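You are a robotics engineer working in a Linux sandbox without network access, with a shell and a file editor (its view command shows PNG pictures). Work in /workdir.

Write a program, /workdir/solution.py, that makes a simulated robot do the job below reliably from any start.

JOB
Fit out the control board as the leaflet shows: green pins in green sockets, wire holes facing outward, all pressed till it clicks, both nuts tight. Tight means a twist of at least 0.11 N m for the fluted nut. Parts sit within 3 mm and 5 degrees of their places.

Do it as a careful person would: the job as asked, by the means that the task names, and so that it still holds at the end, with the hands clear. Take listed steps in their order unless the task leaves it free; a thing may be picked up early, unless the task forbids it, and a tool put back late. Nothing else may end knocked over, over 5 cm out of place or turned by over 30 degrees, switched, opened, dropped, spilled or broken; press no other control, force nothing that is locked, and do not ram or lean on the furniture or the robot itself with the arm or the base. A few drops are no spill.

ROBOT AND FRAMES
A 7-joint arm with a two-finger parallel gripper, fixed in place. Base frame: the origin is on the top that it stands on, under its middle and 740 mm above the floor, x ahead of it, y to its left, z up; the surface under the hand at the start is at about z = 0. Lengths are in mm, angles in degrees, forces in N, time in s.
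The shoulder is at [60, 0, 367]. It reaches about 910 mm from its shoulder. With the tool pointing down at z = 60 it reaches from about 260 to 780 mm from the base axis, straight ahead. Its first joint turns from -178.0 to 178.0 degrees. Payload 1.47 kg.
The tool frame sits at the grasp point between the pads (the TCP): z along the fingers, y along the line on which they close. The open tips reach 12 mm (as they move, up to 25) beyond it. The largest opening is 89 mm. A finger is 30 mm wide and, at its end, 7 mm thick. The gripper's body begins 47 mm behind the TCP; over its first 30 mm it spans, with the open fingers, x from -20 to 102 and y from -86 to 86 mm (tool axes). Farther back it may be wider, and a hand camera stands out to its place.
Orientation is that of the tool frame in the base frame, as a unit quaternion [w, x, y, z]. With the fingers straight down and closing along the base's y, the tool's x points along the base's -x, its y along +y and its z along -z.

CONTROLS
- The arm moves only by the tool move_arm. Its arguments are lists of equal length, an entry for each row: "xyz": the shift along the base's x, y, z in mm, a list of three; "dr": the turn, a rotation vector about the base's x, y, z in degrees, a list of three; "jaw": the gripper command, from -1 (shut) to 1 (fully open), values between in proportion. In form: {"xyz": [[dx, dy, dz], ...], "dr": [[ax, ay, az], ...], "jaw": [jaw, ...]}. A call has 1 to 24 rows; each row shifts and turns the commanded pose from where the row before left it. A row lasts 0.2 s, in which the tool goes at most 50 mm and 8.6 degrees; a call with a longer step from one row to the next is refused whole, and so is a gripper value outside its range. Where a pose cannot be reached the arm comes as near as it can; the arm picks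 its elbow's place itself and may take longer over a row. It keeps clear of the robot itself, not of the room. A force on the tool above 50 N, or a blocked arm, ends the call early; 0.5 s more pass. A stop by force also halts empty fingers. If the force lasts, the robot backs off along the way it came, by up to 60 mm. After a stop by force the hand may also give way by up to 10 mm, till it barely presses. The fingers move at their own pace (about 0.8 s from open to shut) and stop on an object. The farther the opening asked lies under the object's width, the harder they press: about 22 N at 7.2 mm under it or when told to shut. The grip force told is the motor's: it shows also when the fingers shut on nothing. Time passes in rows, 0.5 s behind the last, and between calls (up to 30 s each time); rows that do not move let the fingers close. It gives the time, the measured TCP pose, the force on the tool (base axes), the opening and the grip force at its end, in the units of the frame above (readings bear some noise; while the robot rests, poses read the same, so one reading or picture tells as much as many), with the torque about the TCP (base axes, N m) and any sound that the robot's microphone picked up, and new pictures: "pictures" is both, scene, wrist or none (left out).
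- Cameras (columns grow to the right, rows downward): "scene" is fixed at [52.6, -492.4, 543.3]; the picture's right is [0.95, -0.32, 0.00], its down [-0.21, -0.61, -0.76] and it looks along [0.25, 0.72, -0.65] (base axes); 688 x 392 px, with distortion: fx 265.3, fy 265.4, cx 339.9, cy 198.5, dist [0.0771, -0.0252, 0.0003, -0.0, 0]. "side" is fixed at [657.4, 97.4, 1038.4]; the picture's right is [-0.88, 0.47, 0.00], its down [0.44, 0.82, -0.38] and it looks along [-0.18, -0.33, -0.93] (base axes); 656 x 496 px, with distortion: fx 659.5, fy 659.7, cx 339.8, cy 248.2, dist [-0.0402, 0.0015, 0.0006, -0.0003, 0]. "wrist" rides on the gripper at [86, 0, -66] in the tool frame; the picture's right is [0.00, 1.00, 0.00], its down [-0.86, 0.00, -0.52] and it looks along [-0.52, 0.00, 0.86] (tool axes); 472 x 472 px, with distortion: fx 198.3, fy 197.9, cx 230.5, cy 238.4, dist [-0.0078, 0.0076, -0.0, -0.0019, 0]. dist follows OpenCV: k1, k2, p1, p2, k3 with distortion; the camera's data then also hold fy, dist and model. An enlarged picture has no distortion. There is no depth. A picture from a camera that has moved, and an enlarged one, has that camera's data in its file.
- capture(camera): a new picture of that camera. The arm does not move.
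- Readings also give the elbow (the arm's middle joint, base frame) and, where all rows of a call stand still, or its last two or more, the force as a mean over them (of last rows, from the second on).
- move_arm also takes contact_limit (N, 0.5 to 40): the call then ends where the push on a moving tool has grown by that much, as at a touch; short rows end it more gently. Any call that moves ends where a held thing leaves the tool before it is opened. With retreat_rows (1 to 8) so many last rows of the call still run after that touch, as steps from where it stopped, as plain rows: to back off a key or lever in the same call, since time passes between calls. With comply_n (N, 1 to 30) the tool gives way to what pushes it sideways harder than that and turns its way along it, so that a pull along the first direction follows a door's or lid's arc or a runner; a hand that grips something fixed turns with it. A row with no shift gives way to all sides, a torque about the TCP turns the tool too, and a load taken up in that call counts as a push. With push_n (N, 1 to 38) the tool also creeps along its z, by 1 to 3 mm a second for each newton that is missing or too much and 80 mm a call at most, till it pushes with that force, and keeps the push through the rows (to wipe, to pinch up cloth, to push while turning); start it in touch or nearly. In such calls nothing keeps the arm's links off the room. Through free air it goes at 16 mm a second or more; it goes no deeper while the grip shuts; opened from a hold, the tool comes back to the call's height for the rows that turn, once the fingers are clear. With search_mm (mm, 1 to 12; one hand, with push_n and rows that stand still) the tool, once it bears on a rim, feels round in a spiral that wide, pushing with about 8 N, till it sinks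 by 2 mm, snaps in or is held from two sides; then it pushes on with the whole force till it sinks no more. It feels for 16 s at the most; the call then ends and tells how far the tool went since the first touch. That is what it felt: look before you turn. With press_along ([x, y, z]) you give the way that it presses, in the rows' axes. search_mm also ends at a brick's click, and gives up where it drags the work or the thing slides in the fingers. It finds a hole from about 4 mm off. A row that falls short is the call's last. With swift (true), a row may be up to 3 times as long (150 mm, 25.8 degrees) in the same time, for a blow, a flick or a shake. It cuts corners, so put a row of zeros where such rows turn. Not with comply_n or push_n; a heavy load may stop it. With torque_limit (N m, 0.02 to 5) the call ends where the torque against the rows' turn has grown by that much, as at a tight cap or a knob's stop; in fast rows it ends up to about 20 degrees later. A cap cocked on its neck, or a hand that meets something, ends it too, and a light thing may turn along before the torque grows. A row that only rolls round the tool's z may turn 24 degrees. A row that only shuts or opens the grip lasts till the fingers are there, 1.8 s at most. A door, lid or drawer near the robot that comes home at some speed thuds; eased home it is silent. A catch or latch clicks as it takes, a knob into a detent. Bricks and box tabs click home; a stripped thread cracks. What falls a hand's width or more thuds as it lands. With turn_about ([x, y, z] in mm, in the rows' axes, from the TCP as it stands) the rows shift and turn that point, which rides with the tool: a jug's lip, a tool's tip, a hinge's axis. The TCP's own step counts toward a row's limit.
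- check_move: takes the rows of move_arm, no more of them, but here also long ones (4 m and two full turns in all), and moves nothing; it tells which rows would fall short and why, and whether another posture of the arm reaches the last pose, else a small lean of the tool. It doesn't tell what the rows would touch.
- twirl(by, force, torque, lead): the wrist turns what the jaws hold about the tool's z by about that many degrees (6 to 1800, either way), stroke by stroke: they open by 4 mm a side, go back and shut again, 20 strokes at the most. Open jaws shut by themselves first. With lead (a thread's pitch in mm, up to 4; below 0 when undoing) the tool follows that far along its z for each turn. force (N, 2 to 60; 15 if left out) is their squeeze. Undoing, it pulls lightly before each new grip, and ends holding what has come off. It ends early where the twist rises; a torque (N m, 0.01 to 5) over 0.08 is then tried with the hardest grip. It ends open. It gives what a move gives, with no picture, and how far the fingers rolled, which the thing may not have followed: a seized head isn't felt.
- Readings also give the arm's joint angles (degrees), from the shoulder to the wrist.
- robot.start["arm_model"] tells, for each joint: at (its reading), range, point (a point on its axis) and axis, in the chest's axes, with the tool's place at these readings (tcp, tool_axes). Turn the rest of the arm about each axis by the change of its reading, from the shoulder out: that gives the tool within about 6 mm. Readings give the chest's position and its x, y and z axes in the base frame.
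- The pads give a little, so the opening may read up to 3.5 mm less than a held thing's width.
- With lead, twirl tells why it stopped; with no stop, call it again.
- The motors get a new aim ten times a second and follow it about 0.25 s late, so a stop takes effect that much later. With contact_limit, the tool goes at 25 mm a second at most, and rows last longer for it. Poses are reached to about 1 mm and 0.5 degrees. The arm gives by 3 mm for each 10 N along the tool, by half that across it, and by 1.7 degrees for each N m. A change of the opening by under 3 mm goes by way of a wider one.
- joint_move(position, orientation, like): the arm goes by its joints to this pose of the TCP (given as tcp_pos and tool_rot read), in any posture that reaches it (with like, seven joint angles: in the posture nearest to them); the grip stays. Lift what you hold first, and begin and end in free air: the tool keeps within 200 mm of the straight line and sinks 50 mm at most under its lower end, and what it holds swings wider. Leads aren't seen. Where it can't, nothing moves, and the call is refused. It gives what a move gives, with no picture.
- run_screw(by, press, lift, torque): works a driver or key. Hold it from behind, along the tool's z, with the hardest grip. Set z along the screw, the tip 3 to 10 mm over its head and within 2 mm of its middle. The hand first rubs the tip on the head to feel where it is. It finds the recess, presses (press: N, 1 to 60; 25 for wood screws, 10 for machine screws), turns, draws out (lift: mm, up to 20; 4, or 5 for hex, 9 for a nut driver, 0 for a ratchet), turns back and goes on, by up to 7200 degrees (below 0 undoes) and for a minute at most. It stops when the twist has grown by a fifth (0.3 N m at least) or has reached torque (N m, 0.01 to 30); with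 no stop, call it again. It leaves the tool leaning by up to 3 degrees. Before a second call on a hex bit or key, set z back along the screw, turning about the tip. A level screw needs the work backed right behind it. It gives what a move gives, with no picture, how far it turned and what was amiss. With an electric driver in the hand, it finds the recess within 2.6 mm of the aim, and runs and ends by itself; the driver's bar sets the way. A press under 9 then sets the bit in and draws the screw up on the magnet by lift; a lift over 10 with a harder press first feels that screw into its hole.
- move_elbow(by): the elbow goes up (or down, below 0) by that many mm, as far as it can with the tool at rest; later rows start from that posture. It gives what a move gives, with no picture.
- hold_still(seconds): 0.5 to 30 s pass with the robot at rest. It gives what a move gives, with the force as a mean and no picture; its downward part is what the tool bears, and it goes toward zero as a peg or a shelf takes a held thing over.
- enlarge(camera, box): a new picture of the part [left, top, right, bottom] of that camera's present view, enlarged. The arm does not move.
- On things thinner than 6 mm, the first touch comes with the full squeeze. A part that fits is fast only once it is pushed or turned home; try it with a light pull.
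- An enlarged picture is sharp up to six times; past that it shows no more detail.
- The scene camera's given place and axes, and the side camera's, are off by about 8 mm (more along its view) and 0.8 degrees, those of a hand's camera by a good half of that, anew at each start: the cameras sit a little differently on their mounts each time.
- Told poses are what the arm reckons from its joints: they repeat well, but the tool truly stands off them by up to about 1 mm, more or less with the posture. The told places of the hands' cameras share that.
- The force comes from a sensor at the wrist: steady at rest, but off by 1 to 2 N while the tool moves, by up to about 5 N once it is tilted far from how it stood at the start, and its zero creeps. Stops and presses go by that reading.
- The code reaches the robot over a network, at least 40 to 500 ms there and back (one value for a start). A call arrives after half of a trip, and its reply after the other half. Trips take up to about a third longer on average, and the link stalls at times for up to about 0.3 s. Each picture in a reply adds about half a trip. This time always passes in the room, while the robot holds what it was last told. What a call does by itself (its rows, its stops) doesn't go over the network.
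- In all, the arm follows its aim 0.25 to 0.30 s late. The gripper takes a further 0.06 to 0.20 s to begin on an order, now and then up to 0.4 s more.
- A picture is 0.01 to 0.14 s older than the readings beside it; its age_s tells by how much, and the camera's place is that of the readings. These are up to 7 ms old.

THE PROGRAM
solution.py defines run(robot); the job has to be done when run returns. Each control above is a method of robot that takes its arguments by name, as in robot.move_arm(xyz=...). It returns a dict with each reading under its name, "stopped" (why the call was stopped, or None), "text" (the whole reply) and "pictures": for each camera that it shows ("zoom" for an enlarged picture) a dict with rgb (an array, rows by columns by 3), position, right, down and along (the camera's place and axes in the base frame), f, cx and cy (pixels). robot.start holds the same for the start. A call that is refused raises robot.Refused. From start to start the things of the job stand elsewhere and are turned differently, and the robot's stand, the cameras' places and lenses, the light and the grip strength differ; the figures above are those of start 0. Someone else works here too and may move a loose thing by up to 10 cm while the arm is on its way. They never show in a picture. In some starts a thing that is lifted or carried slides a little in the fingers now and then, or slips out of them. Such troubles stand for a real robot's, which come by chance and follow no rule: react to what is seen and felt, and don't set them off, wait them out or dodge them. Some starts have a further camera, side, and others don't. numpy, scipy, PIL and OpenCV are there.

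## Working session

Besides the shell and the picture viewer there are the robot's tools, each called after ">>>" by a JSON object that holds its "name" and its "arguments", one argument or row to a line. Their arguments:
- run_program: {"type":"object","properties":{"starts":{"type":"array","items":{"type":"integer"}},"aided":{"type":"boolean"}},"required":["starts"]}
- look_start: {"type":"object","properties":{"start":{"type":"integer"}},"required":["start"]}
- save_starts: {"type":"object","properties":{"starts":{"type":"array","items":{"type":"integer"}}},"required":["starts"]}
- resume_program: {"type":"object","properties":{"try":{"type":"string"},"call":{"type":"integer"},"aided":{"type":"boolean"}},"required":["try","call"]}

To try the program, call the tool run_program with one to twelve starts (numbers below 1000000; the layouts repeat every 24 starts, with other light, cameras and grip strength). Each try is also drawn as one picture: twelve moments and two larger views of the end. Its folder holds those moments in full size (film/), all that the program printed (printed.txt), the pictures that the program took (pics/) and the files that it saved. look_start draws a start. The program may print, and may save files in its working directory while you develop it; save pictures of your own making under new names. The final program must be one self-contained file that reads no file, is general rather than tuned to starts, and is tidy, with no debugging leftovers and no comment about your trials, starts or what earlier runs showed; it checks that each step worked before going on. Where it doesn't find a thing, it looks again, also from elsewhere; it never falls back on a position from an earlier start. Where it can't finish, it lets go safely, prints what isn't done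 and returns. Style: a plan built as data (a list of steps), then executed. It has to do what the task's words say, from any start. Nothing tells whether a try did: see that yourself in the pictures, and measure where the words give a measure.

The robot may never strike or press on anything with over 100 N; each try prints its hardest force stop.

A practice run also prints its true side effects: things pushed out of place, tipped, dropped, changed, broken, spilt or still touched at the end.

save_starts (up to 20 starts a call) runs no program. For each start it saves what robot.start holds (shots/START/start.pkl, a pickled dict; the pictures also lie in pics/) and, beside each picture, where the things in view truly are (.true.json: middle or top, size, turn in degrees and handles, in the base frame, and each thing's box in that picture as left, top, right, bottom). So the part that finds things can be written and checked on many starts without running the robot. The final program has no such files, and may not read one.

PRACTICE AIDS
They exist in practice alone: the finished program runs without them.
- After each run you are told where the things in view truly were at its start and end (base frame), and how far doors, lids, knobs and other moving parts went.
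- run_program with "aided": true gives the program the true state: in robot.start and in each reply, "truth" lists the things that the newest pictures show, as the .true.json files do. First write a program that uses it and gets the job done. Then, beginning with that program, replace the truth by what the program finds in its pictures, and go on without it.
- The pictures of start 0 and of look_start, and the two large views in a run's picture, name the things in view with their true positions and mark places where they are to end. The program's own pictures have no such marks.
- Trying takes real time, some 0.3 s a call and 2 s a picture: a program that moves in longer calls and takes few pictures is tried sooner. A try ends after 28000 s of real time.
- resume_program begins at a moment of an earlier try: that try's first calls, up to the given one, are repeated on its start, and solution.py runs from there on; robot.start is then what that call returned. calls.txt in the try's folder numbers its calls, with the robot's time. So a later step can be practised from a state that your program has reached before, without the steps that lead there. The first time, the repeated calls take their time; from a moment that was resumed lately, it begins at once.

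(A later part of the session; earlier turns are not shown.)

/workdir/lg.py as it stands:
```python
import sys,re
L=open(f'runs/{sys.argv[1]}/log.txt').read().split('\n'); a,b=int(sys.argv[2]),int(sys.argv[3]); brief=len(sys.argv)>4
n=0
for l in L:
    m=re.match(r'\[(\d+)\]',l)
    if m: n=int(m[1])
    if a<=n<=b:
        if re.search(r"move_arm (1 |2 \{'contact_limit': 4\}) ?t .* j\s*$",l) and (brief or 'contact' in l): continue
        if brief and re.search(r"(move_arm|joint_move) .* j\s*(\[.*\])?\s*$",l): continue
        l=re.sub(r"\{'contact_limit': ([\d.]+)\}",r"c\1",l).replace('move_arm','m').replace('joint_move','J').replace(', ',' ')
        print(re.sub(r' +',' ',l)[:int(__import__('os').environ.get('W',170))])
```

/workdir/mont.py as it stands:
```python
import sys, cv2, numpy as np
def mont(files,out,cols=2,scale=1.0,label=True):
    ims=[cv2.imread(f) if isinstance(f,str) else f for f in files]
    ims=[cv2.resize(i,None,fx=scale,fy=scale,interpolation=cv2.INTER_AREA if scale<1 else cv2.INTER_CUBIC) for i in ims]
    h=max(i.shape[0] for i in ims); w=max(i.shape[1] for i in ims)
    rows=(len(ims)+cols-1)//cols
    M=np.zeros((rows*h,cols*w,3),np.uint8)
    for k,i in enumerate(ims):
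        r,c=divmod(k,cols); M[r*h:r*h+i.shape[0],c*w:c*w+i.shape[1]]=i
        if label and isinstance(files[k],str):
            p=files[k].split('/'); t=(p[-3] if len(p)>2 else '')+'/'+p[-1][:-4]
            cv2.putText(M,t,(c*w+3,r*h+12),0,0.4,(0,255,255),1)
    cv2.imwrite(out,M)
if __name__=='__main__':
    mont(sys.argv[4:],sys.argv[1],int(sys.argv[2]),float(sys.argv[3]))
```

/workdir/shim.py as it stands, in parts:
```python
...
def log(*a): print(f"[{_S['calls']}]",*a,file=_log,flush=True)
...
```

```bash
cd /workdir && W=260 python3 lg.py 029_start32 228 262; echo ......; W=200 python3 lg.py 029_start32 615 668
```

```text
[229] m 6 c2.5 t 295.1 [698.0 -229.7 35.8] F [-0.1 -0.5 0.0] w 21.3 0.0 j 
[230] m 1 t 296.6 [697.9 -229.7 35.8] F [-0.8 -0.2 0.1] w 14.0 17.7 j 
[231] sight AXIS_DRIVER d [ 0.37 -0.63 -0. ] [-0. -0.01 0.08] q 0.59 a 0.56
[231] -- close_on vs plan [ 1.31 0.11 -0.43 0.01 0.16 -0.08] marks 566 z 0.5 TRUE axis driver d [-1.13 0.39 -0.48] yaw -52.0 tilt 0 4s
[232] m 6 c8 t 299.5 [697.9 -229.7 56.3] F [-0.2 0.2 -0.3] w 14.0 17.6 j 
[233] m 6 t 301.6 [698.1 -228.1 125.5] F [-0.4 0.1 0.0] w 14.0 17.5 j 
[234] J t 305.3 [541.3 -293.2 143.9] F [-0.4 -0.3 -0.4] w 14.0 17.5 j [-29 32 -3 105 2 43 153] 
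[235] m 1 t 306.4 [541.5 -293.5 143.5] F [-0.5 -0.6 -0.5] w 14.0 17.3 j 
[236] slide [-0.01 0. 0.13] pitch 0.0 gain 0.025 n 566 0.1s
[236] -- check_hold TRUE axis driver d [ 2.95 0.05 -1.06] yaw 175.0 tilt 0 1s
[237] sight BOARD d [-0.15 0.2 -0.02] [-0.02 0.08 -0.2 ] q 0.54 a 0.76
[238] m 17 c4 t 312.2 [540.7 -293.1 66.9] F [-0.6 -0.2 -0.2] w 14.0 17.9 j 
[239] slide [0.06 0. 0.06] pitch 0.0 gain 0.015 n 566 0.1s
[239] -- check_hold TRUE axis driver d [ 2.34 -0.17 -0.28] yaw 175.0 tilt 0 1s
[240] sight BOARD d [-0.09 -0.1 -0.01] [0.01 0.02 0. ] q 0.39 a 0.71
[243] -- line_up home 53.8 9s
[244] m 19 c9 t 322.2 [542.5 -294.0 54.0] F [0.4 -0.4 1.1] w 14.0 17.6 j stopped in row 19: TOUCH 
[245] m 1 t 323.3 [542.5 -294.0 54.0] F [-0.1 -0.4 0.9] w 14.0 17.9 j 
[246] slide [0.06 0. 0.06] pitch 0.0 gain 0.025 n 403 0.0s
[246] -- check_hold TRUE axis driver d [ 2.63 -0.26 -0.7 ] yaw 174.0 tilt 0 1s
[247] m 11 c13 t 326.9 [543.7 -294.7 52.3] F [0.3 -0.6 1.2] w 14.0 17.5 j stopped in row 11: the force on the tool passed its limit at 50 N (the readings are from after the stop) 
[248] m 1 t 328.0 [543.8 -294.7 52.4] F [0.2 -0.6 0.5] w 14.0 17.9 j 
[249] slide [0.06 0. 0.06] pitch 0.0 gain 0.027 n 336 0.0s
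[249] -- check_hold TRUE axis driver d [ 2.47 0.19 -0.76] yaw 174.0 tilt 0 1s
[250] m 11 c8 t 331.6 [543.6 -294.3 72.1] F [-0.3 -0.6 -0.2] w 14.0 17.8 j 
[251] slide [0.06 0. 0.06] pitch 0.0 gain 0.009 n 566 0.1s
[251] -- check_hold TRUE axis driver d [ 2.52 -0.05 -0.1 ] yaw 174.0 tilt 0 1s
[252] sight BOARD d [ 0.08 0.02 -0.01] [0. 0.03 0.15] q 0.39 a 0.73
[253] m 3 c4 t 334.7 [541.2 -293.2 66.8] F [-0.1 -0.1 -0.4] w 14.0 17.6 j 
[254] slide [0.06 0. 0.06] pitch 0.0 gain 0.010 n 566 0.1s
[254] -- check_hold TRUE axis driver d [ 3.14 -0.07 -0.48] yaw 174.0 tilt 0 1s
[255] sight BOARD d [-0.18 0.12 -0.01] [-0. 0.03 -0.02] q 0.41 a 0.72
[260] -- line_up home 53.7 10s
[261] m 20 c9 t 346.2 [539.4 -293.2 54.5] F [-1.0 -1.8 0.3] w 14.0 17.3 j stopped in row 14: TOUCH {'heard': 'snap'} 
[262] m 1 t 347.9 [540.4 -292.4 54.2] F [-0.6 -0.1 -0.2] w 21.3 0.0 j 
......
[615] sight RED_FUSE d [-0.09 0.23 -0. ] [ 0. -0. 0.1] q 0.78 a 0.74
[615] search RED_FUSE 1 at [ 594.89 -247.09 42.5 ] yaw -140 tilt 90 q 0.78 a 0.74 0.2s
[615] sight RED_FUSE d [ 0.43 -0.03 -0.84] [-0.06 -0.72 0.04] q 0.78 a 0.75
[615] -- look_again TRUE flat fuse d [ 1.18 0.09 -0.63] yaw -143.0 tilt 90 1s
[615] -- set_down 14s
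[615] -- choose fuse in 10A: at [ 594.82 -247.09 42.63] lean 60/30 w 18.8 cost 3.9 0s
[616] J t 989.7 [512.1 -238.7 108.4] F [-0.6 0.3 0.6] w 25.2 0.0 j [ -30 27 -7 138 143 49 -166] 
[617] m 1 t 990.8 [512.2 -238.7 108.4] F [-1.0 0.1 0.7] w 25.2 0.1 j 
[618] m 1 t 991.9 [512.2 -238.7 108.4] F [-1.0 0.3 0.6] w 25.2 0.1 j 
[619] sight BOARD d [-0.25 0.72 -0. ] [ 0. 0.02 -0.09] q 0.46 a 0.82
[620] sight RED_FUSE d [-0.26 0.11 -0. ] [-0. 0. -0.1] q 0.66 a 0.79
[620] search RED_FUSE 1 at [ 594.46 -246.4 42.5 ] yaw 34 tilt 90 q 0.66 a 0.79 0.2s
[620] sight RED_FUSE d [ 0.45 -0.05 -0.86] [-0.33 0.82 -0.05] q 0.69 a 0.81
[620] -- look_again TRUE flat fuse d [ 1.61 -0.61 -0.62] yaw -143.0 tilt 90 1s
[621] m 12 c4 t 996.8 [547.5 -243.3 68.2] F [-0.4 0.1 0.2] w 25.2 0.1 j 
[622] sight RED_FUSE d [ 0.27 -0.06 -0. ] [-0. 0. 0.24] q 0.64 a 0.79
[622] -- look_again TRUE flat fuse d [ 1.34 -0.55 -0.62] yaw -143.0 tilt 90 1s
[623] m 7 c4 t 999.8 [572.0 -245.4 56.4] F [-1.0 0.0 0.7] w 25.2 0.1 j 
[626] m 5 c2.5 t 1004.4 [571.6 -244.3 54.1] F [-0.9 0.1 0.4] w 25.2 0.1 j 
[627] m 1 t 1005.9 [571.7 -244.2 54.3] F [-0.4 0.3 0.2] w 19.2 16.8 j 
[628] sight RED_FUSE d [ 0.65 -0.13 -0. ] [-0. 0. 0.02] q 0.55 a 0.81
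[628] -- close_on vs plan [-0.19 0.07 0.83 0.02 0.29 -0.01] marks 63 z 42.6 TRUE flat fuse d [ 0.54 -0.85 -0.62] yaw 125.0 tilt 90 4s
[629] m 6 c8 t 1008.6 [572.0 -244.3 73.9] F [-0.7 0.1 0.7] w 18.7 16.8 j 
[630] m 6 t 1010.7 [512.0 -236.3 109.6] F [-0.6 -0.2 0.5] w 18.7 17.0 j 
[631] J t 1012.6 [512.2 -236.1 219.6] F [-0.8 0.3 0.4] w 18.7 16.9 j [ -27 7 -7 141 133 34 -153] 
[632] m 1 t 1013.7 [511.9 -236.1 220.0] F [-0.8 -0.1 0.4] w 18.7 16.6 j 
[633] J REFUSED it found no way there; nothing moved
[634] J REFUSED it found no way there; nothing moved
[635] J t 1016.9 [431.5 -214.1 129.7] F [-0.4 0.3 0.2] w 18.7 16.6 j [-42 12 8 145 106 23 -85] 
[636] m 1 t 1017.9 [431.9 -214.6 129.7] F [-0.4 0.0 0.3] w 18.7 17.1 j 
[637] J t 1020.4 [377.0 -214.8 87.9] F [-0.4 0.0 -0.1] w 18.7 17.1 j [-59 16 25 148 80 11 -19] 
[638] m 1 t 1021.5 [377.1 -215.0 88.1] F [-0.3 0.0 -0.3] w 18.7 16.9 j 
[639] J t 1025.2 [431.9 -230.6 131.6] F [-0.4 0.3 0.0] w 18.7 16.7 j [-97 27 64 154 30 -15 113] 
[640] m 1 t 1026.3 [431.7 -230.5 131.4] F [-0.4 0.5 0.2] w 18.7 16.8 j 
[641] slide [0.06 0. 0.06] pitch 0.0 gain 0.001 n 63 0.0s
[641] -- check_hold TRUE flat fuse d [ 2.11 -0.22 -0.16] yaw -6.0 tilt 0 1s
[642] sight BOARD d [ 0.86 -0.35 -0.01] [-0. 0.04 0.23] q 0.52 a 0.78
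[643] m 17 c4 t 1032.1 [466.9 -235.6 64.3] F [-0.4 0.1 0.2] w 18.7 16.5 j 
[644] slide [0.06 0. 0.06] pitch 0.0 gain 0.008 n 63 0.0s
[644] -- check_hold TRUE flat fuse d [ 2.04 -0.35 0.14] yaw -6.0 tilt 0 1s
[645] sight BOARD d [-0.74 0.18 -0. ] [0. 0. 0.04] q 0.40 a 0.62
[648] -- line_up home 50.9 12s
[649] m 20 c9 t 1041.0 [467.3 -235.1 54.1] F [0.9 -0.1 -1.5] w 18.7 16.9 j stopped in row 14: TOUCH 
[650] m 1 t 1042.1 [467.4 -235.3 54.2] F [2.4 -0.5 -1.2] w 18.7 16.7 j 
[651] slide [-0.06 0. -0.06] pitch 0.0 gain 0.000 n 54 0.0s
[651] -- check_hold TRUE flat fuse d [1.25 0. 0.89] yaw -6.0 tilt 7 1s
[652] m 1 t 1043.7 [467.4 -235.3 54.2] F [2.3 -0.3 -1.1] w 18.7 16.5 j 
[653] slide [0. 0. 0.] pitch 0.0 gain 0.000 n 54 0.0s
[653] -- check_hold TRUE flat fuse d [1.25 0. 0.89] yaw -6.0 tilt 7 1s
[654] m 1 t 1045.7 [466.4 -234.6 54.5] F [-0.7 -0.3 0.1] w 26.5 0.0 j 
[655] m 6 c8 t 1047.8 [453.9 -233.6 75.8] F [-0.4 -0.1 0.1] w 26.5 0.0 j 
[656] m 4 t 1049.5 [431.7 -231.4 135.0] F [-0.4 -0.3 0.1] w 26.5 0.1 j 
[657] m 1 t 1051.0 [431.8 -231.6 134.9] F [-0.3 -0.1 0.1] w 0.0 15.9 j 
[658] J t 1055.0 [478.6 -234.7 151.0] F [-0.4 0.0 0.3] w 0.0 16.4 j [-30 18 0 126 0 36 -24] 
[659] m 1 t 1056.1 [478.6 -234.7 150.9] F [-0.3 0.1 0.0] w 0.0 16.0 j 
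[660] sight BOARD d [ 1.33 1.34 -0.01] [-0.05 -0.07 0. ] q 0.52 a 0.64
[661] m 17 c4 t 1061.2 [479.6 -234.9 71.7] F [0.2 0.0 0.1] w 0.0 15.9 j 
[663] m 22 c14 t 1067.8 [486.1 -234.1 62.2] F [2.9 1.9 12.4] w 0.0 15.2 j 
[664] m 15 c20 t 1071.7 [489.9 -234.6 59.8] F [-0.2 5.9 28.5] w 0.0 15.3 j {'heard': 'snap'} 
[665] m 7 c8 t 1074.0 [479.0 -233.1 68.2] F [-0.2 0.1 -0.2] w 0.0 15.3 j 
[666] m 4 t 1075.7 [487.9 -233.8 149.4] F [-0.3 0.1 0.0] w 0.0 15.7 j 
[667] sight BOARD d [ 0.03 -0.44 -0.01] [-0.05 -0.06 0.05] q 0.52 a 0.69
[668] sight RED_FUSE d [-0.13 -0.43 1.3 ] [ 0.16 -0.01 -0.61] q 0.72 a 0.84
[668] -- height_seen 1.3 TRUE flat fuse d [ 0.46 -1.86 2.35] yaw -6.0 tilt 3 2s
[668] -- attempt DONE fuse in 10A 99s
[668] -- standing_in False 0s
[668] -- choose radio module: at [ 685.58 -187.84 7.19] lean 0/0 w 16.6 cost 0.7 0s
```

```bash
cd /workdir && cat > t_load.py <<'E'
import re,sys,glob,numpy as np
np.set_printoptions(suppress=True,precision=1)
for run in sys.argv[1:]:
    prev=None
    for l in open(run+'/log.txt'):
        m=re.match(r'\[(\d+)\] (move_arm|joint_move) *(\d*) *(\{.*?\})? *t (\S+) \[(.*?)\] F \[(.*?)\] w (\S+)',l)
        if not m: continue
        p=np.array(m[6].split(','),float); F=np.array(m[7].split(','),float)
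        if prev is not None and F[2]>6 and 'search' not in l and abs(prev[1][2])<3:
            r=(p-[60,0,0])*[1,1,0]; R=np.linalg.norm(r); r/=R; t=np.cross([0,0,1],r); d=p-prev[0]
            print(run[5:],m[1],(m[4] or '')[:14],'R %.0f'%R,'w',m[8],'d rad %.1f tan %.1f z %.1f'%(d@r,d@t,d[2]),'F rad %.1f tan %.1f z %.1f'%(F@r,F@t,F[2]),'snap' if 'snap' in l else '')
        prev=p,F
E
python3 t_load.py runs/028_* runs/029_* | cut -c1-140 | awk 'NR%1==0' | head -120
```

```text
028_start0 299 {'push_n': 9,  R 449 w 9.0 d rad 1.2 tan 0.1 z -0.2 F rad -1.4 tan -0.1 z 7.7 
028_start0 533 {'contact_limi R 426 w 14.1 d rad 1.3 tan -0.6 z 4.2 F rad -1.8 tan -0.1 z 7.2 
028_start0 803 {'contact_limi R 435 w 0.0 d rad 2.2 tan 1.0 z -10.6 F rad -2.6 tan 1.2 z 12.3 snap
028_start1 472 {'contact_limi R 529 w 0.0 d rad 0.1 tan -0.1 z -10.8 F rad -5.3 tan -0.6 z 12.3 snap
028_start1 622 {'contact_limi R 484 w 0.0 d rad 2.3 tan 1.2 z -9.9 F rad -1.7 tan 0.9 z 12.6 snap
028_start1 653 {'contact_limi R 453 w 24.8 d rad 0.0 tan -0.2 z -2.0 F rad -6.6 tan -2.1 z 14.4 snap
028_start2 539 {'push_n': 9,  R 445 w 12.0 d rad -0.0 tan -0.2 z -1.0 F rad -6.3 tan -0.0 z 9.8 
028_start2 759 {'push_n': 9,  R 399 w 18.8 d rad -0.1 tan -0.2 z -5.2 F rad 0.3 tan 0.0 z 10.8 
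028_start2 978 {'push_n': 5,  R 387 w 14.0 d rad 0.6 tan -0.1 z -0.1 F rad -0.9 tan -0.3 z 6.2 
028_start2 1000 {'push_n': 5,  R 388 w 14.0 d rad 0.7 tan -0.1 z -0.1 F rad -1.1 tan 0.2 z 6.3 
028_start2 1072 {'push_n': 5,  R 386 w 14.0 d rad 0.6 tan 0.0 z -0.1 F rad -1.0 tan 0.1 z 6.5 
028_start2 1284 {'push_n': 5,  R 389 w 14.0 d rad 0.3 tan -0.1 z -0.1 F rad -1.0 tan 0.4 z 6.4 
028_start2 1355 {'push_n': 5,  R 386 w 14.0 d rad 0.5 tan -0.0 z -0.1 F rad -1.4 tan 0.0 z 6.5 
028_start3 425 {'contact_limi R 504 w 0.0 d rad 1.1 tan 0.0 z -12.1 F rad -4.4 tan -0.4 z 12.2 snap
029_start26 609 {'push_n': 9,  R 390 w 18.9 d rad 0.9 tan 0.3 z -0.9 F rad -0.8 tan 0.2 z 9.7 
029_start26 1382 {'push_n': 9,  R 383 w 18.9 d rad 0.2 tan -0.2 z -0.4 F rad -0.2 tan -0.3 z 8.3 
029_start28 258 {'push_n': 9,  R 500 w 8.8 d rad 1.3 tan -0.1 z -6.1 F rad -1.0 tan 0.6 z 8.1 
029_start28 553 {'push_n': 9,  R 419 w 18.9 d rad 1.1 tan 0.4 z -0.3 F rad -0.3 tan -0.2 z 8.1 
029_start28 695 {'push_n': 9,  R 420 w 19.1 d rad 0.4 tan 0.3 z -5.1 F rad 1.5 tan 1.5 z 7.8 
029_start28 958 {'push_n': 9,  R 429 w 18.9 d rad -0.1 tan 0.5 z -0.4 F rad 0.4 tan -0.1 z 8.2 
029_start28 1484 {'contact_limi R 379 w 24.8 d rad 0.0 tan 0.0 z -1.7 F rad -5.3 tan 0.1 z 14.9 snap
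029_start30 429 {'contact_limi R 568 w 0.0 d rad 0.7 tan 0.1 z -10.7 F rad -5.1 tan 0.1 z 11.1 snap
029_start32 383 {'push_n': 9,  R 583 w 15.6 d rad -0.1 tan 0.5 z -6.2 F rad -3.4 tan 3.0 z 6.5 snap
029_start32 464 {'contact_limi R 559 w 0.0 d rad 0.2 tan -0.2 z -11.8 F rad -6.2 tan -0.5 z 11.2 snap
029_start32 509 {'contact_limi R 531 w 0.0 d rad 0.4 tan -0.1 z -11.8 F rad -4.6 tan -0.2 z 12.2 snap
029_start32 663 {'contact_limi R 486 w 0.0 d rad 6.1 tan 2.6 z -8.7 F rad 1.6 tan 3.1 z 12.4 
029_start32 713 {'contact_limi R 456 w 24.7 d rad 1.0 tan 0.1 z -8.9 F rad -1.1 tan 1.1 z 9.1 
029_start32 731 {'contact_limi R 454 w 24.7 d rad 0.0 tan 0.1 z -2.1 F rad -7.9 tan -1.8 z 14.4 snap
```

```bash
cd /workdir && R=runs/029_start32; ls $R | grep -E "v06[2-6]" | tr '\n' ' '; python3 mont.py m.jpg 3 0.9 $R/v0628_RED_FUSE.jpg $R/v0644_slide.jpg $R/v0645_BOARD.jpg $R/v0651_slide.jpg $R/v0660_BOARD.jpg $R/v0668_RED_FUSE.jpg $R/v0240_BOARD.jpg $R/v0246_slide.jpg $R/v0231_AXIS_DRIVER.jpg; grep -n "survey" $R/log.txt; sed -n 1,60p $R/log.txt | grep -E "sight|search"
```

```text
v0620_RED_FUSE.jpg v0620_s_RED_FUSE.jpg v0622_RED_FUSE.jpg v0628_RED_FUSE.jpg v0641_slide.jpg v0642_BOARD.jpg v0644_slide.jpg v0645_BOARD.jpg v0651_slide.jpg v0653_slide.jpg v0660_BOARD.jpg v0667_BOARD.jpg v0668_RED_FUSE.jpg 158:[192] -- survey 17 parts, err [-1.48 -0.5   3.35  0.44  0.88 -0.17] 183s
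[9]   search BOARD 1 at [ 512.27 -292.94   31.83] yaw 174 tilt 0 q 0.83 a 0.83 0.7s
[84]   sight BOARD d [-0.01 -1.86  0.53] [ 0.45 -0.08 -0.01] q 0.78 a 0.81
```

View /workdir/m.jpg

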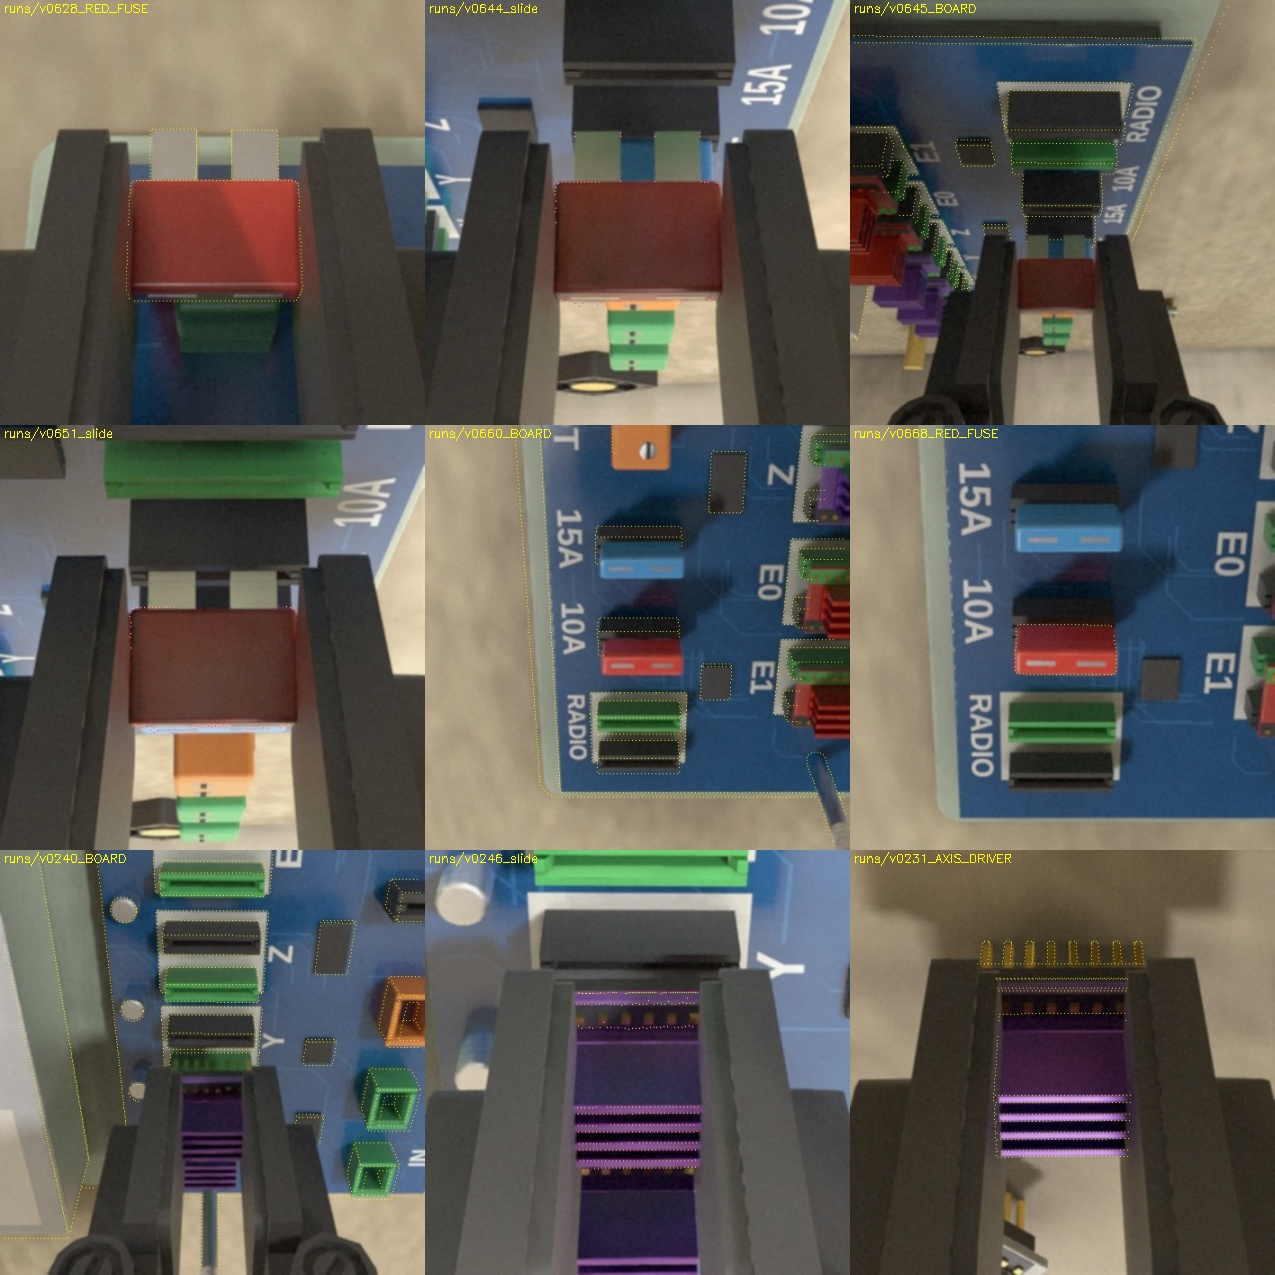

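```bash
cd /workdir && for r in 029_start32 029_start26 029_start28 029_start30 028_start2 028_start0 028_start1 028_start3; do echo $r $(grep "survey" runs/$r/log.txt | cut -c1-90); sed -n 1,160p runs/$r/log.txt | grep -E "sight (BOARD|FINGERS)" | sed 's/  */ /g' | awk '{printf "%s q%s | ", $3, $(NF-2)} END {print ""}'; grep "sight BOARD" runs/$r/log.txt | awk '{s+=$(NF-2); n++} END {print "mean q", s/n}'; done; cat runs/029_start32/pics/000_wrist.json 2>/dev/null | head -30; ls runs/029_start32/pics | head -5
```

```text
029_start32 [192] -- survey 17 parts, err [-1.48 -0.5 3.35 0.44 0.88 -0.17] 183s
BOARD q0.78 | BOARD q0.79 | BOARD q0.76 | BOARD q0.76 | BOARD q0.71 | BOARD q0.68 | BOARD q0.74 | BOARD q0.77 | FINGERS q0.54 | FINGERS q0.62 | FINGERS q0.75 | 
mean q 0.527654
029_start26 [189] -- survey 17 parts, err [ 2.15 -3.27 2.11 -0.4 0.24 0.04] 160s
BOARD q0.77 | BOARD q0.79 | BOARD q0.78 | BOARD q0.78 | BOARD q0.74 | BOARD q0.71 | BOARD q0.75 | BOARD q0.78 | FINGERS q0.48 | FINGERS q0.59 | FINGERS q0.71 | 
mean q 0.720657
029_start28 [201] -- survey 17 parts, err [-1.52 -1.38 -5.53 -0.18 0.55 -0.81] 179s
BOARD q0.79 | BOARD q0.80 | BOARD q0.80 | BOARD q0.78 | BOARD q0.72 | BOARD q0.70 | BOARD q0.77 | BOARD q0.79 | FINGERS q0.53 | FINGERS q0.67 | FINGERS q0.76 | 
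mean q 0.711594
029_start30 [175] -- survey 17 parts, err [ 0.8 -1.18 5.96 -0.15 0.24 0.05] 178s
BOARD q0.79 | BOARD q0.81 | BOARD q0.81 | BOARD q0.80 | BOARD q0.72 | BOARD q0.72 | BOARD q0.77 | BOARD q0.78 | FINGERS q0.55 | FINGERS q0.65 | FINGERS q0.77 | BOARD q0.79 | 
mean q 0.726543
028_start2 [187] -- survey 17 parts, err [-0.59 -2.89 3.29 -0.27 0.22 -0.35] 158s
BOARD q0.79 | BOARD q0.78 | BOARD q0.80 | BOARD q0.79 | BOARD q0.74 | BOARD q0.70 | BOARD q0.73 | BOARD q0.78 | FINGERS q0.48 | FINGERS q0.60 | FINGERS q0.73 | 
mean q 0.720671
028_start0 [189] -- survey 17 parts, err [1.23 2.28 9.09 0.04 0.29 0.1 ] 146s
BOARD q0.78 | BOARD q0.80 | BOARD q0.78 | BOARD q0.77 | BOARD q0.71 | BOARD q0.69 | BOARD q0.75 | BOARD q0.78 | FINGERS q0.47 | FINGERS q0.62 | FINGERS q0.74 | 
mean q 0.732925
028_start1 [201] -- survey 17 parts, err [ 0.03 -3.46 -7.46 -0.04 0.55 0.02] 151s
BOARD q0.78 | BOARD q0.77 | BOARD q0.77 | BOARD q0.77 | BOARD q0.69 | BOARD q0.68 | BOARD q0.75 | BOARD q0.77 | FINGERS q0.54 | FINGERS q0.66 | FINGERS q0.73 | 
mean q 0.695
028_start3 [200] -- survey 17 parts, err [ 0.49 -2.57 7.78 0.28 0.09 -0.29] 153s
BOARD q0.80 | BOARD q0.80 | BOARD q0.82 | BOARD q0.80 | BOARD q0.72 | BOARD q0.71 | BOARD q0.77 | BOARD q0.79 | FINGERS q0.52 | FINGERS q0.64 | FINGERS q0.74 | 
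mean q 0.732692
{"position": [287.6, -219.7, 346.5], "right": [0.0033, 1.0, 0.0028], "down": [0.8563, -0.0043, 0.5165], "along": [0.5165, 0.0006, -0.8563], "f": 198.3, "cx": 230.5, "cy": 238.4, "fy": 197.9, "dist": [-0.0078, 0.0076, -0.0, -0.0019, 0], "model": "radial", "age_s": 0.034}000_scene.json
000_scene.png
000_side.json
000_side.png
000_wrist.json
```

```bash
cd /workdir && W=200 python3 lg.py 029_start28 480 1420 b | grep -E "TROUBLE|DONE|choose|heard|TOUCH|height_seen|check_hold|line_up|push_n|look_again|standing_in True" | cut -c1-165 | head -150
```

```text
[487] m 24 c14 t 666.4 [464.3 -200.7 64.3] F [-0.8 0.3 1.3] w 0.0 20.5 j stopped in row 23: TOUCH {'heard': 'snap'} 
[491] -- height_seen 0.6 flip q 0.81/0.58 a 0.91/0.68 TRUE terminal block d [-0.51 -1.86 -0.52] yaw 180.0 tilt 0 2s
[491] -- attempt DONE terminal block in HOT 47s
[491] -- choose fuse in 15A: at [478.75 -91.1 3.01] lean 0/0 w 18.8 cost 0.8 STAGE 0s
[495] -- look_again TRUE flat fuse d [-1.57 -0.76 -0.01] yaw -108.0 tilt 90 1s
[497] -- look_again TRUE flat fuse d [-1.46 -0.75 -0.01] yaw -108.0 tilt 90 1s
[501] m 7 c2.5 t 687.8 [478.2 -93.0 25.2] F [0.0 0.0 0.4] w 26.0 0.0 j stopped in row 6: TOUCH 
[510] -- check_hold TRUE flat fuse d [-1.43 0.25 -0.56] yaw -50.0 tilt 90 1s
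[513] m 15 c2.5 t 707.1 [526.1 -202.0 65.4] F [-0.1 -0.3 0.3] w 18.9 19.9 j stopped in row 11: TOUCH 
[517] -- look_again TRUE flat fuse d [-1.42 0.08 -0.56] yaw 140.0 tilt 90 1s
[517] -- choose fuse in 15A: at [ 528.42 -202.08 42.56] lean 60/30 w 18.8 cost 3.9 0s
[522] -- look_again TRUE flat fuse d [-0.45 -1.67 -0.56] yaw 140.0 tilt 90 1s
[524] -- look_again TRUE flat fuse d [-0.51 -1.83 -0.56] yaw 140.0 tilt 90 1s
[544] -- check_hold TRUE flat fuse d [-0.2 0.34 -1.59] yaw 1.0 tilt 0 1s
[547] -- check_hold TRUE flat fuse d [-0.83 0.84 -0.98] yaw 1.0 tilt 0 1s
[549] -- line_up home 50.4 8s
[550] m 20 c9 t 768.0 [426.6 -204.4 56.7] F [1.2 0.1 0.2] w 18.9 26.3 j stopped in row 10: TOUCH 
[552] -- check_hold TRUE flat fuse d [-0.31 0.51 -0.73] yaw 1.0 tilt 0 1s
[555] -- check_hold TRUE flat fuse d [-0.34 1.43 -0.75] yaw 1.0 tilt 0 1s
[556] m 13 c4.5 t 774.3 [426.7 -204.5 51.6] F [2.7 0.6 0.6] w 18.9 26.9 j stopped in row 6: TOUCH 
[559] -- check_hold TRUE flat fuse d [-0.07 0.88 -0.65] yaw 1.0 tilt 0 1s
[573] !! attempt TROUBLE the part did not click home
[583] !! look_again TROUBLE the blue fuse is not where it was expected
[583] !! standing_in TROUBLE the blue fuse is not where it was expected
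[583] !! attempt TROUBLE the blue fuse is not where it was expected
[599] -- choose fuse in 15A: at [ 448.33 -202.61 22.47] lean 0/None w 19.6 cost -3.2 ROUGH 2s
[604] -- look_again TRUE flat fuse d [-0.37 -0.56 -1.78] yaw 2.0 tilt 74 1s
[606] -- look_again TRUE flat fuse d [-0.36 -0.49 -1.69] yaw 2.0 tilt 74 1s
[610] m 5 c2.5 t 858.5 [458.7 -202.3 43.4] F [-0.1 0.0 0.5] w 25.6 0.0 j stopped in row 5: TOUCH 
[620] m 24 c2.5 t 884.7 [443.9 -21.3 29.4] F [-0.1 -0.1 0.4] w 19.1 21.0 j stopped in row 17: TOUCH 
[631] -- choose fuse in 15A: at [453.98 -20. 2.97] lean 0/0 w 18.8 cost 0.7 STAGE 0s
[635] -- look_again TRUE flat fuse d [-1.47 -0.22 0.03] yaw 177.0 tilt 90 1s
[637] -- look_again TRUE flat fuse d [-1.68 -0.41 0.03] yaw 177.0 tilt 90 1s
[639] m 7 c2.5 t 914.1 [450.9 -21.3 25.6] F [-0.2 0.0 0.5] w 26.5 0.1 j stopped in row 7: TOUCH 
[648] -- check_hold TRUE flat fuse d [-1.19 0.06 -0.48] yaw 51.0 tilt 90 1s
[651] m 14 c2.5 t 938.3 [525.5 -201.7 65.3] F [0.0 0.0 0.6] w 18.9 20.8 j stopped in row 10: TOUCH 
[655] -- look_again TRUE flat fuse d [-1.74 -0.66 -0.58] yaw -178.0 tilt 90 1s
[655] -- choose fuse in 15A: at [ 528.74 -201.34 42.58] lean 60/30 w 18.8 cost 3.9 0s
[660] -- look_again TRUE flat fuse d [-0.64 -2.18 -0.56] yaw -178.0 tilt 90 1s
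[662] -- look_again TRUE flat fuse d [-0.71 -2.38 -0.56] yaw -178.0 tilt 90 1s
[684] -- check_hold TRUE flat fuse d [-1.08 0.45 -0.95] yaw 1.0 tilt 0 1s
[687] -- check_hold TRUE flat fuse d [-0.54 1.31 -0.88] yaw 1.0 tilt 0 1s
[691] -- line_up home 50.0 10s
[692] m 20 c9 t 1001.8 [426.4 -204.8 56.7] F [0.1 0.0 2.3] w 19.1 26.9 j stopped in row 11: TOUCH 
[694] -- check_hold TRUE flat fuse d [-1.05 0.69 -0.86] yaw 1.0 tilt 0 1s
[697] -- check_hold TRUE flat fuse d [-0.66 1.13 -0.85] yaw 2.0 tilt 0 1s
[698] m 10 c4.5 t 1007.7 [427.0 -204.6 51.7] F [1.2 0.1 1.7] w 19.1 26.3 j stopped in row 4: TOUCH 
[701] -- check_hold TRUE flat fuse d [-0.66 1.25 -1.13] yaw 1.0 tilt 0 1s
[715] !! attempt TROUBLE the part did not click home
[725] !! look_again TROUBLE the blue fuse is not where it was expected
[725] !! standing_in TROUBLE the blue fuse is not where it was expected
[725] !! attempt TROUBLE the blue fuse is not where it was expected
[741] -- choose fuse in 15A: at [ 448.85 -203.34 23.36] lean 0/None w 19.8 cost -3.2 ROUGH 2s
[746] -- look_again TRUE flat fuse d [-0.1 0.03 -2.15] yaw 0.0 tilt 75 1s
[746] -- choose fuse in 15A: at [ 447.1 -204.03 21.15] lean 0/None w 19.0 cost -3.3 ROUGH 2s
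[751] -- look_again TRUE flat fuse d [-0.13 0.11 -2.1 ] yaw 0.0 tilt 75 1s
[753] -- look_again TRUE flat fuse d [ 0.89 -0.16 -2.01] yaw 0.0 tilt 75 1s
[764] m 24 c2.5 t 1122.1 [443.7 -20.9 29.4] F [0.0 0.1 0.6] w 18.9 21.2 j stopped in row 19: TOUCH 
[775] -- choose fuse in 15A: at [451.06 -19.53 2.96] lean 0/0 w 18.8 cost 0.7 STAGE 0s
[779] -- look_again TRUE flat fuse d [-1.28 -0.69 0.04] yaw 177.0 tilt 90 1s
[781] -- look_again TRUE flat fuse d [-1.02 -0.7 0.04] yaw 177.0 tilt 90 1s
[784] m 8 c2.5 t 1153.0 [447.9 -21.5 25.2] F [0.2 -0.2 0.6] w 25.6 0.1 j stopped in row 7: TOUCH 
[793] -- check_hold TRUE flat fuse d [-0.99 -0.48 0.29] yaw -93.0 tilt 90 1s
[797] m 14 c2.5 t 1173.0 [524.7 -202.2 65.4] F [0.4 -0.2 0.6] w 18.9 20.8 j stopped in row 11: TOUCH 
[801] -- look_again TRUE flat fuse d [-1.13 0.49 -0.56] yaw 129.0 tilt 90 1s
[801] -- choose fuse in 15A: at [ 528.13 -202.49 42.56] lean 60/30 w 18.8 cost 3.9 0s
[806] -- look_again TRUE flat fuse d [-0.24 -1.48 -0.57] yaw 129.0 tilt 90 1s
[808] -- look_again TRUE flat fuse d [-0.14 -1.66 -0.57] yaw 129.0 tilt 90 1s
[828] -- check_hold TRUE flat fuse d [-0.28 0.68 -0.86] yaw 0.0 tilt 0 1s
[831] -- check_hold TRUE flat fuse d [-0.59 1.27 -0.49] yaw 0.0 tilt 0 1s
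[833] -- line_up home 51.2 7s
[834] m 20 c9 t 1235.0 [426.0 -205.0 51.3] F [1.1 -0.1 2.2] w 18.9 27.1 j stopped in row 18: TOUCH 
[836] -- check_hold TRUE flat fuse d [-0.26 0.3 -0.51] yaw 0.0 tilt 0 1s
[838] -- check_hold TRUE flat fuse d [-0.26 1.02 -0.51] yaw 0.0 tilt 0 1s
[852] !! attempt TROUBLE the part did not click home
[862] -- look_again TRUE flat fuse d [-0.41 -1.36 -1.66] yaw 0.0 tilt 74 1s
[862] -- choose fuse in 15A: at [ 447.41 -201.64 20.66] lean 0/None w 19.3 cost -2.4 ROUGH 2s
[867] -- look_again TRUE flat fuse d [-0.23 -0.11 -1.66] yaw 0.0 tilt 74 1s
[869] -- look_again TRUE flat fuse d [ 0.21 -0.14 -1.77] yaw 0.0 tilt 74 1s
[881] m 24 c2.5 t 1319.6 [444.1 -20.9 29.2] F [0.2 -0.3 0.8] w 19.1 21.3 j stopped in row 16: TOUCH 
[892] -- choose fuse in 15A: at [453.39 -20.14 2.98] lean 0/0 w 18.8 cost 0.7 STAGE 0s
[896] -- look_again TRUE flat fuse d [-1.09 -0.35 0.02] yaw 177.0 tilt 90 1s
[898] -- look_again TRUE flat fuse d [-0.96 -0.54 0.02] yaw 177.0 tilt 90 1s
[901] m 8 c2.5 t 1350.5 [451.1 -21.2 25.7] F [-0.1 0.0 0.9] w 25.6 0.1 j stopped in row 8: TOUCH 
[910] -- check_hold TRUE flat fuse d [-0.44 -0.85 -0.64] yaw 104.0 tilt 90 1s
[914] m 14 c2.5 t 1375.6 [526.4 -201.7 65.3] F [0.0 -0.2 0.5] w 18.9 20.7 j stopped in row 9: TOUCH 
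[918] -- look_again TRUE flat fuse d [-0.7 -0.09 -0.57] yaw 163.0 tilt 90 1s
[918] -- choose fuse in 15A: at [ 528.7 -201.91 42.57] lean 60/30 w 18.8 cost 3.9 0s
[923] -- look_again TRUE flat fuse d [-0.11 -2.03 -0.56] yaw 163.0 tilt 90 1s
[925] -- look_again TRUE flat fuse d [-0.03 -2.33 -0.56] yaw 163.0 tilt 90 1s
[946] -- check_hold TRUE flat fuse d [-1.19 0.54 -0.48] yaw 1.0 tilt 0 1s
[949] -- check_hold TRUE flat fuse d [-1.46 0.71 -1.07] yaw 1.0 tilt 0 1s
[954] -- line_up home 54.9 10s
[955] m 20 c9 t 1440.0 [436.5 -204.8 61.7] F [0.2 0.2 2.0] w 18.9 26.8 j stopped in row 11: TOUCH 
[957] -- check_hold TRUE flat fuse d [-1.08 0.99 -0.8 ] yaw 0.0 tilt 0 1s
[960] -- check_hold TRUE flat fuse d [-1.62 1.13 -0.55] yaw 0.0 tilt 0 1s
[961] m 4 {'push_n': 9 'press_along': [0 0 -1] 'search_mm': 1.5} t 1446.7 [437.4 -204.3 55.0] F [0.5 0.1 2.2] w 18.9 26.5 j stopped in row 4: it sank and bears again
[962] m 8 c4.5 t 1448.1 [437.6 -204.4 55.1] F [0.5 -0.1 1.7] w 18.9 26.9 j stopped in row 4: TOUCH 
[965] -- check_hold TRUE flat fuse d [-1.46 0.3 -1.27] yaw 0.0 tilt 0 1s
[979] !! attempt TROUBLE the part did not click home
[989] !! look_again TROUBLE the blue fuse is not where it was expected
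[989] !! standing_in TROUBLE the blue fuse is not where it was expected
[989] !! attempt TROUBLE the blue fuse is not where it was expected
[1005] -- choose fuse in 15A: at [ 448.87 -202.51 23.39] lean 0/None w 19.9 cost -3.2 ROUGH 2s
[1010] -- look_again TRUE flat fuse d [ 1.26 -0.52 -4.33] yaw 1.0 tilt 75 1s
[1010] -- choose fuse in 15A: at [ 445.74 -203.48 23.33] lean 0/None w 19.2 cost -3.4 ROUGH 2s
[1015] -- look_again TRUE flat fuse d [ 1.04 -0.29 -4.31] yaw 1.0 tilt 75 1s
[1017] -- look_again TRUE flat fuse d [ 0.83 -0.23 -4.37] yaw 1.0 tilt 75 1s
[1028] m 24 c2.5 t 1560.4 [443.7 -20.9 28.2] F [0.3 0.1 0.8] w 19.1 20.6 j stopped in row 19: TOUCH 
[1039] -- choose fuse in 15A: at [451.78 -19.8 2.98] lean 0/0 w 18.8 cost 0.7 STAGE 0s
[1043] -- look_again TRUE flat fuse d [-1.3 -0.59 0.02] yaw 177.0 tilt 90 1s
[1045] -- look_again TRUE flat fuse d [-0.95 -0.9 0.02] yaw 177.0 tilt 90 1s
[1049] m 8 c2.5 t 1592.8 [448.3 -20.9 25.2] F [0.2 0.2 0.9] w 26.0 0.1 j stopped in row 7: TOUCH 
[1058] -- check_hold TRUE flat fuse d [-1.17 -0.54 -0.61] yaw 174.0 tilt 90 1s
[1061] m 15 c2.5 t 1611.9 [523.9 -201.9 65.2] F [0.2 0.0 0.8] w 18.9 19.2 j stopped in row 10: TOUCH 
[1065] -- look_again TRUE flat fuse d [-0.96 -0.41 -0.56] yaw 170.0 tilt 90 1s
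[1065] -- choose fuse in 15A: at [ 527.96 -201.59 42.56] lean 60/30 w 18.8 cost 3.9 0s
[1070] -- look_again TRUE flat fuse d [ 0.13 -1.8 -0.56] yaw 170.0 tilt 90 1s
[1072] -- look_again TRUE flat fuse d [ 0.07 -2.33 -0.56] yaw 170.0 tilt 90 1s
[1093] -- check_hold TRUE flat fuse d [-0.45 0.22 -0.92] yaw 0.0 tilt 0 1s
[1096] -- check_hold TRUE flat fuse d [ 0.01 1.13 -1.34] yaw 0.0 tilt 0 1s
[1100] -- line_up home 50.4 11s
[1101] m 20 c9 t 1675.6 [423.7 -204.6 51.0] F [-0.3 -0.3 2.1] w 18.9 26.6 j stopped in row 17: TOUCH 
[1103] -- check_hold TRUE flat fuse d [-0.68 0.59 -0.59] yaw 0.0 tilt 1 1s
[1105] -- check_hold TRUE flat fuse d [-0.68 0.59 -0.59] yaw 0.0 tilt 1 1s
[1115] m 23 c14 t 1699.7 [435.3 -200.6 61.5] F [-0.8 0.1 2.6] w 0.0 20.8 j stopped in row 22: TOUCH 
[1116] m 14 c20 t 1703.0 [435.6 -200.9 61.4] F [-1.1 -0.7 3.5] w 0.0 20.8 j stopped in row 13: TOUCH 
[1118] !! attempt TROUBLE the part did not click home
[1128] -- look_again TRUE flat fuse d [-0.75 -1.88 0.28] yaw 2.0 tilt 1 1s
[1128] -- choose fuse in 15A: at [ 435.75 -203.12 27.72] lean 0/0 w 18.8 cost 0.5 0s
[1133] -- look_again TRUE flat fuse d [-1.06 -0.62 0.28] yaw 2.0 tilt 1 1s
[1135] -- look_again TRUE flat fuse d [-1.16 -0.65 0.28] yaw 2.0 tilt 1 1s
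[1146] -- check_hold TRUE flat fuse d [-1.1 -0.6 -0.3] yaw 0.0 tilt 1 1s
[1149] -- check_hold TRUE flat fuse d [-0.9 -0.41 -0.4 ] yaw 0.0 tilt 0 1s
[1156] -- line_up home 50.3 15s
[1157] m 21 c9 t 1759.3 [435.4 -201.8 53.8] F [-0.1 0.0 1.1] w 18.9 21.0 j stopped in row 14: TOUCH 
[1159] -- check_hold TRUE flat fuse d [-1.65 -0.77 -0.35] yaw 0.0 tilt 1 1s
[1161] -- check_hold TRUE flat fuse d [-1.65 -0.77 -0.35] yaw 0.0 tilt 1 1s
[1171] m 22 c14 t 1785.0 [436.5 -201.3 61.7] F [-0.5 0.3 2.2] w 0.0 21.1 j stopped in row 22: TOUCH {'heard': 'snap'} 
[1175] -- height_seen -0.9 TRUE flat fuse d [-0.66 -1.74 -0.72] yaw 0.0 tilt 2 2s
[1175] -- attempt DONE fuse in 15A 64s
[1175] -- choose fuse in 10A: at [ 348.42 -111.05 2.99] lean 0/0 w 18.8 cost 0.9 STAGE 0s
[1179] -- look_again TRUE flat fuse d [ 0.33 -0.99 0.01] yaw 67.0 tilt 90 1s
[1181] -- look_again TRUE flat fuse d [ 0.1 -1.15 0.01] yaw 67.0 tilt 90 1s
[1185] m 9 c2.5 t 1805.4 [348.8 -107.2 25.5] F [0.4 0.1 1.0] w 26.0 0.0 j stopped in row 7: TOUCH 
[1194] -- check_hold TRUE flat fuse d [-1.15 0.15 -0.97] yaw -129.0 tilt 90 1s
[1197] m 14 c2.5 t 1828.1 [523.8 -202.1 65.7] F [0.0 0.0 0.8] w 18.9 19.3 j stopped in row 10: TOUCH 
[1201] -- look_again TRUE flat fuse d [-1.46 0.06 -0.58] yaw 138.0 tilt 90 1s
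[1201] -- choose fuse in 10A: at [ 528.46 -202.06 42.58] lean 60/30 w 18.8 cost 3.9 0s
[1206] -- look_again TRUE flat fuse d [-0.53 -1.36 -0.57] yaw 138.0 tilt 90 1s
```

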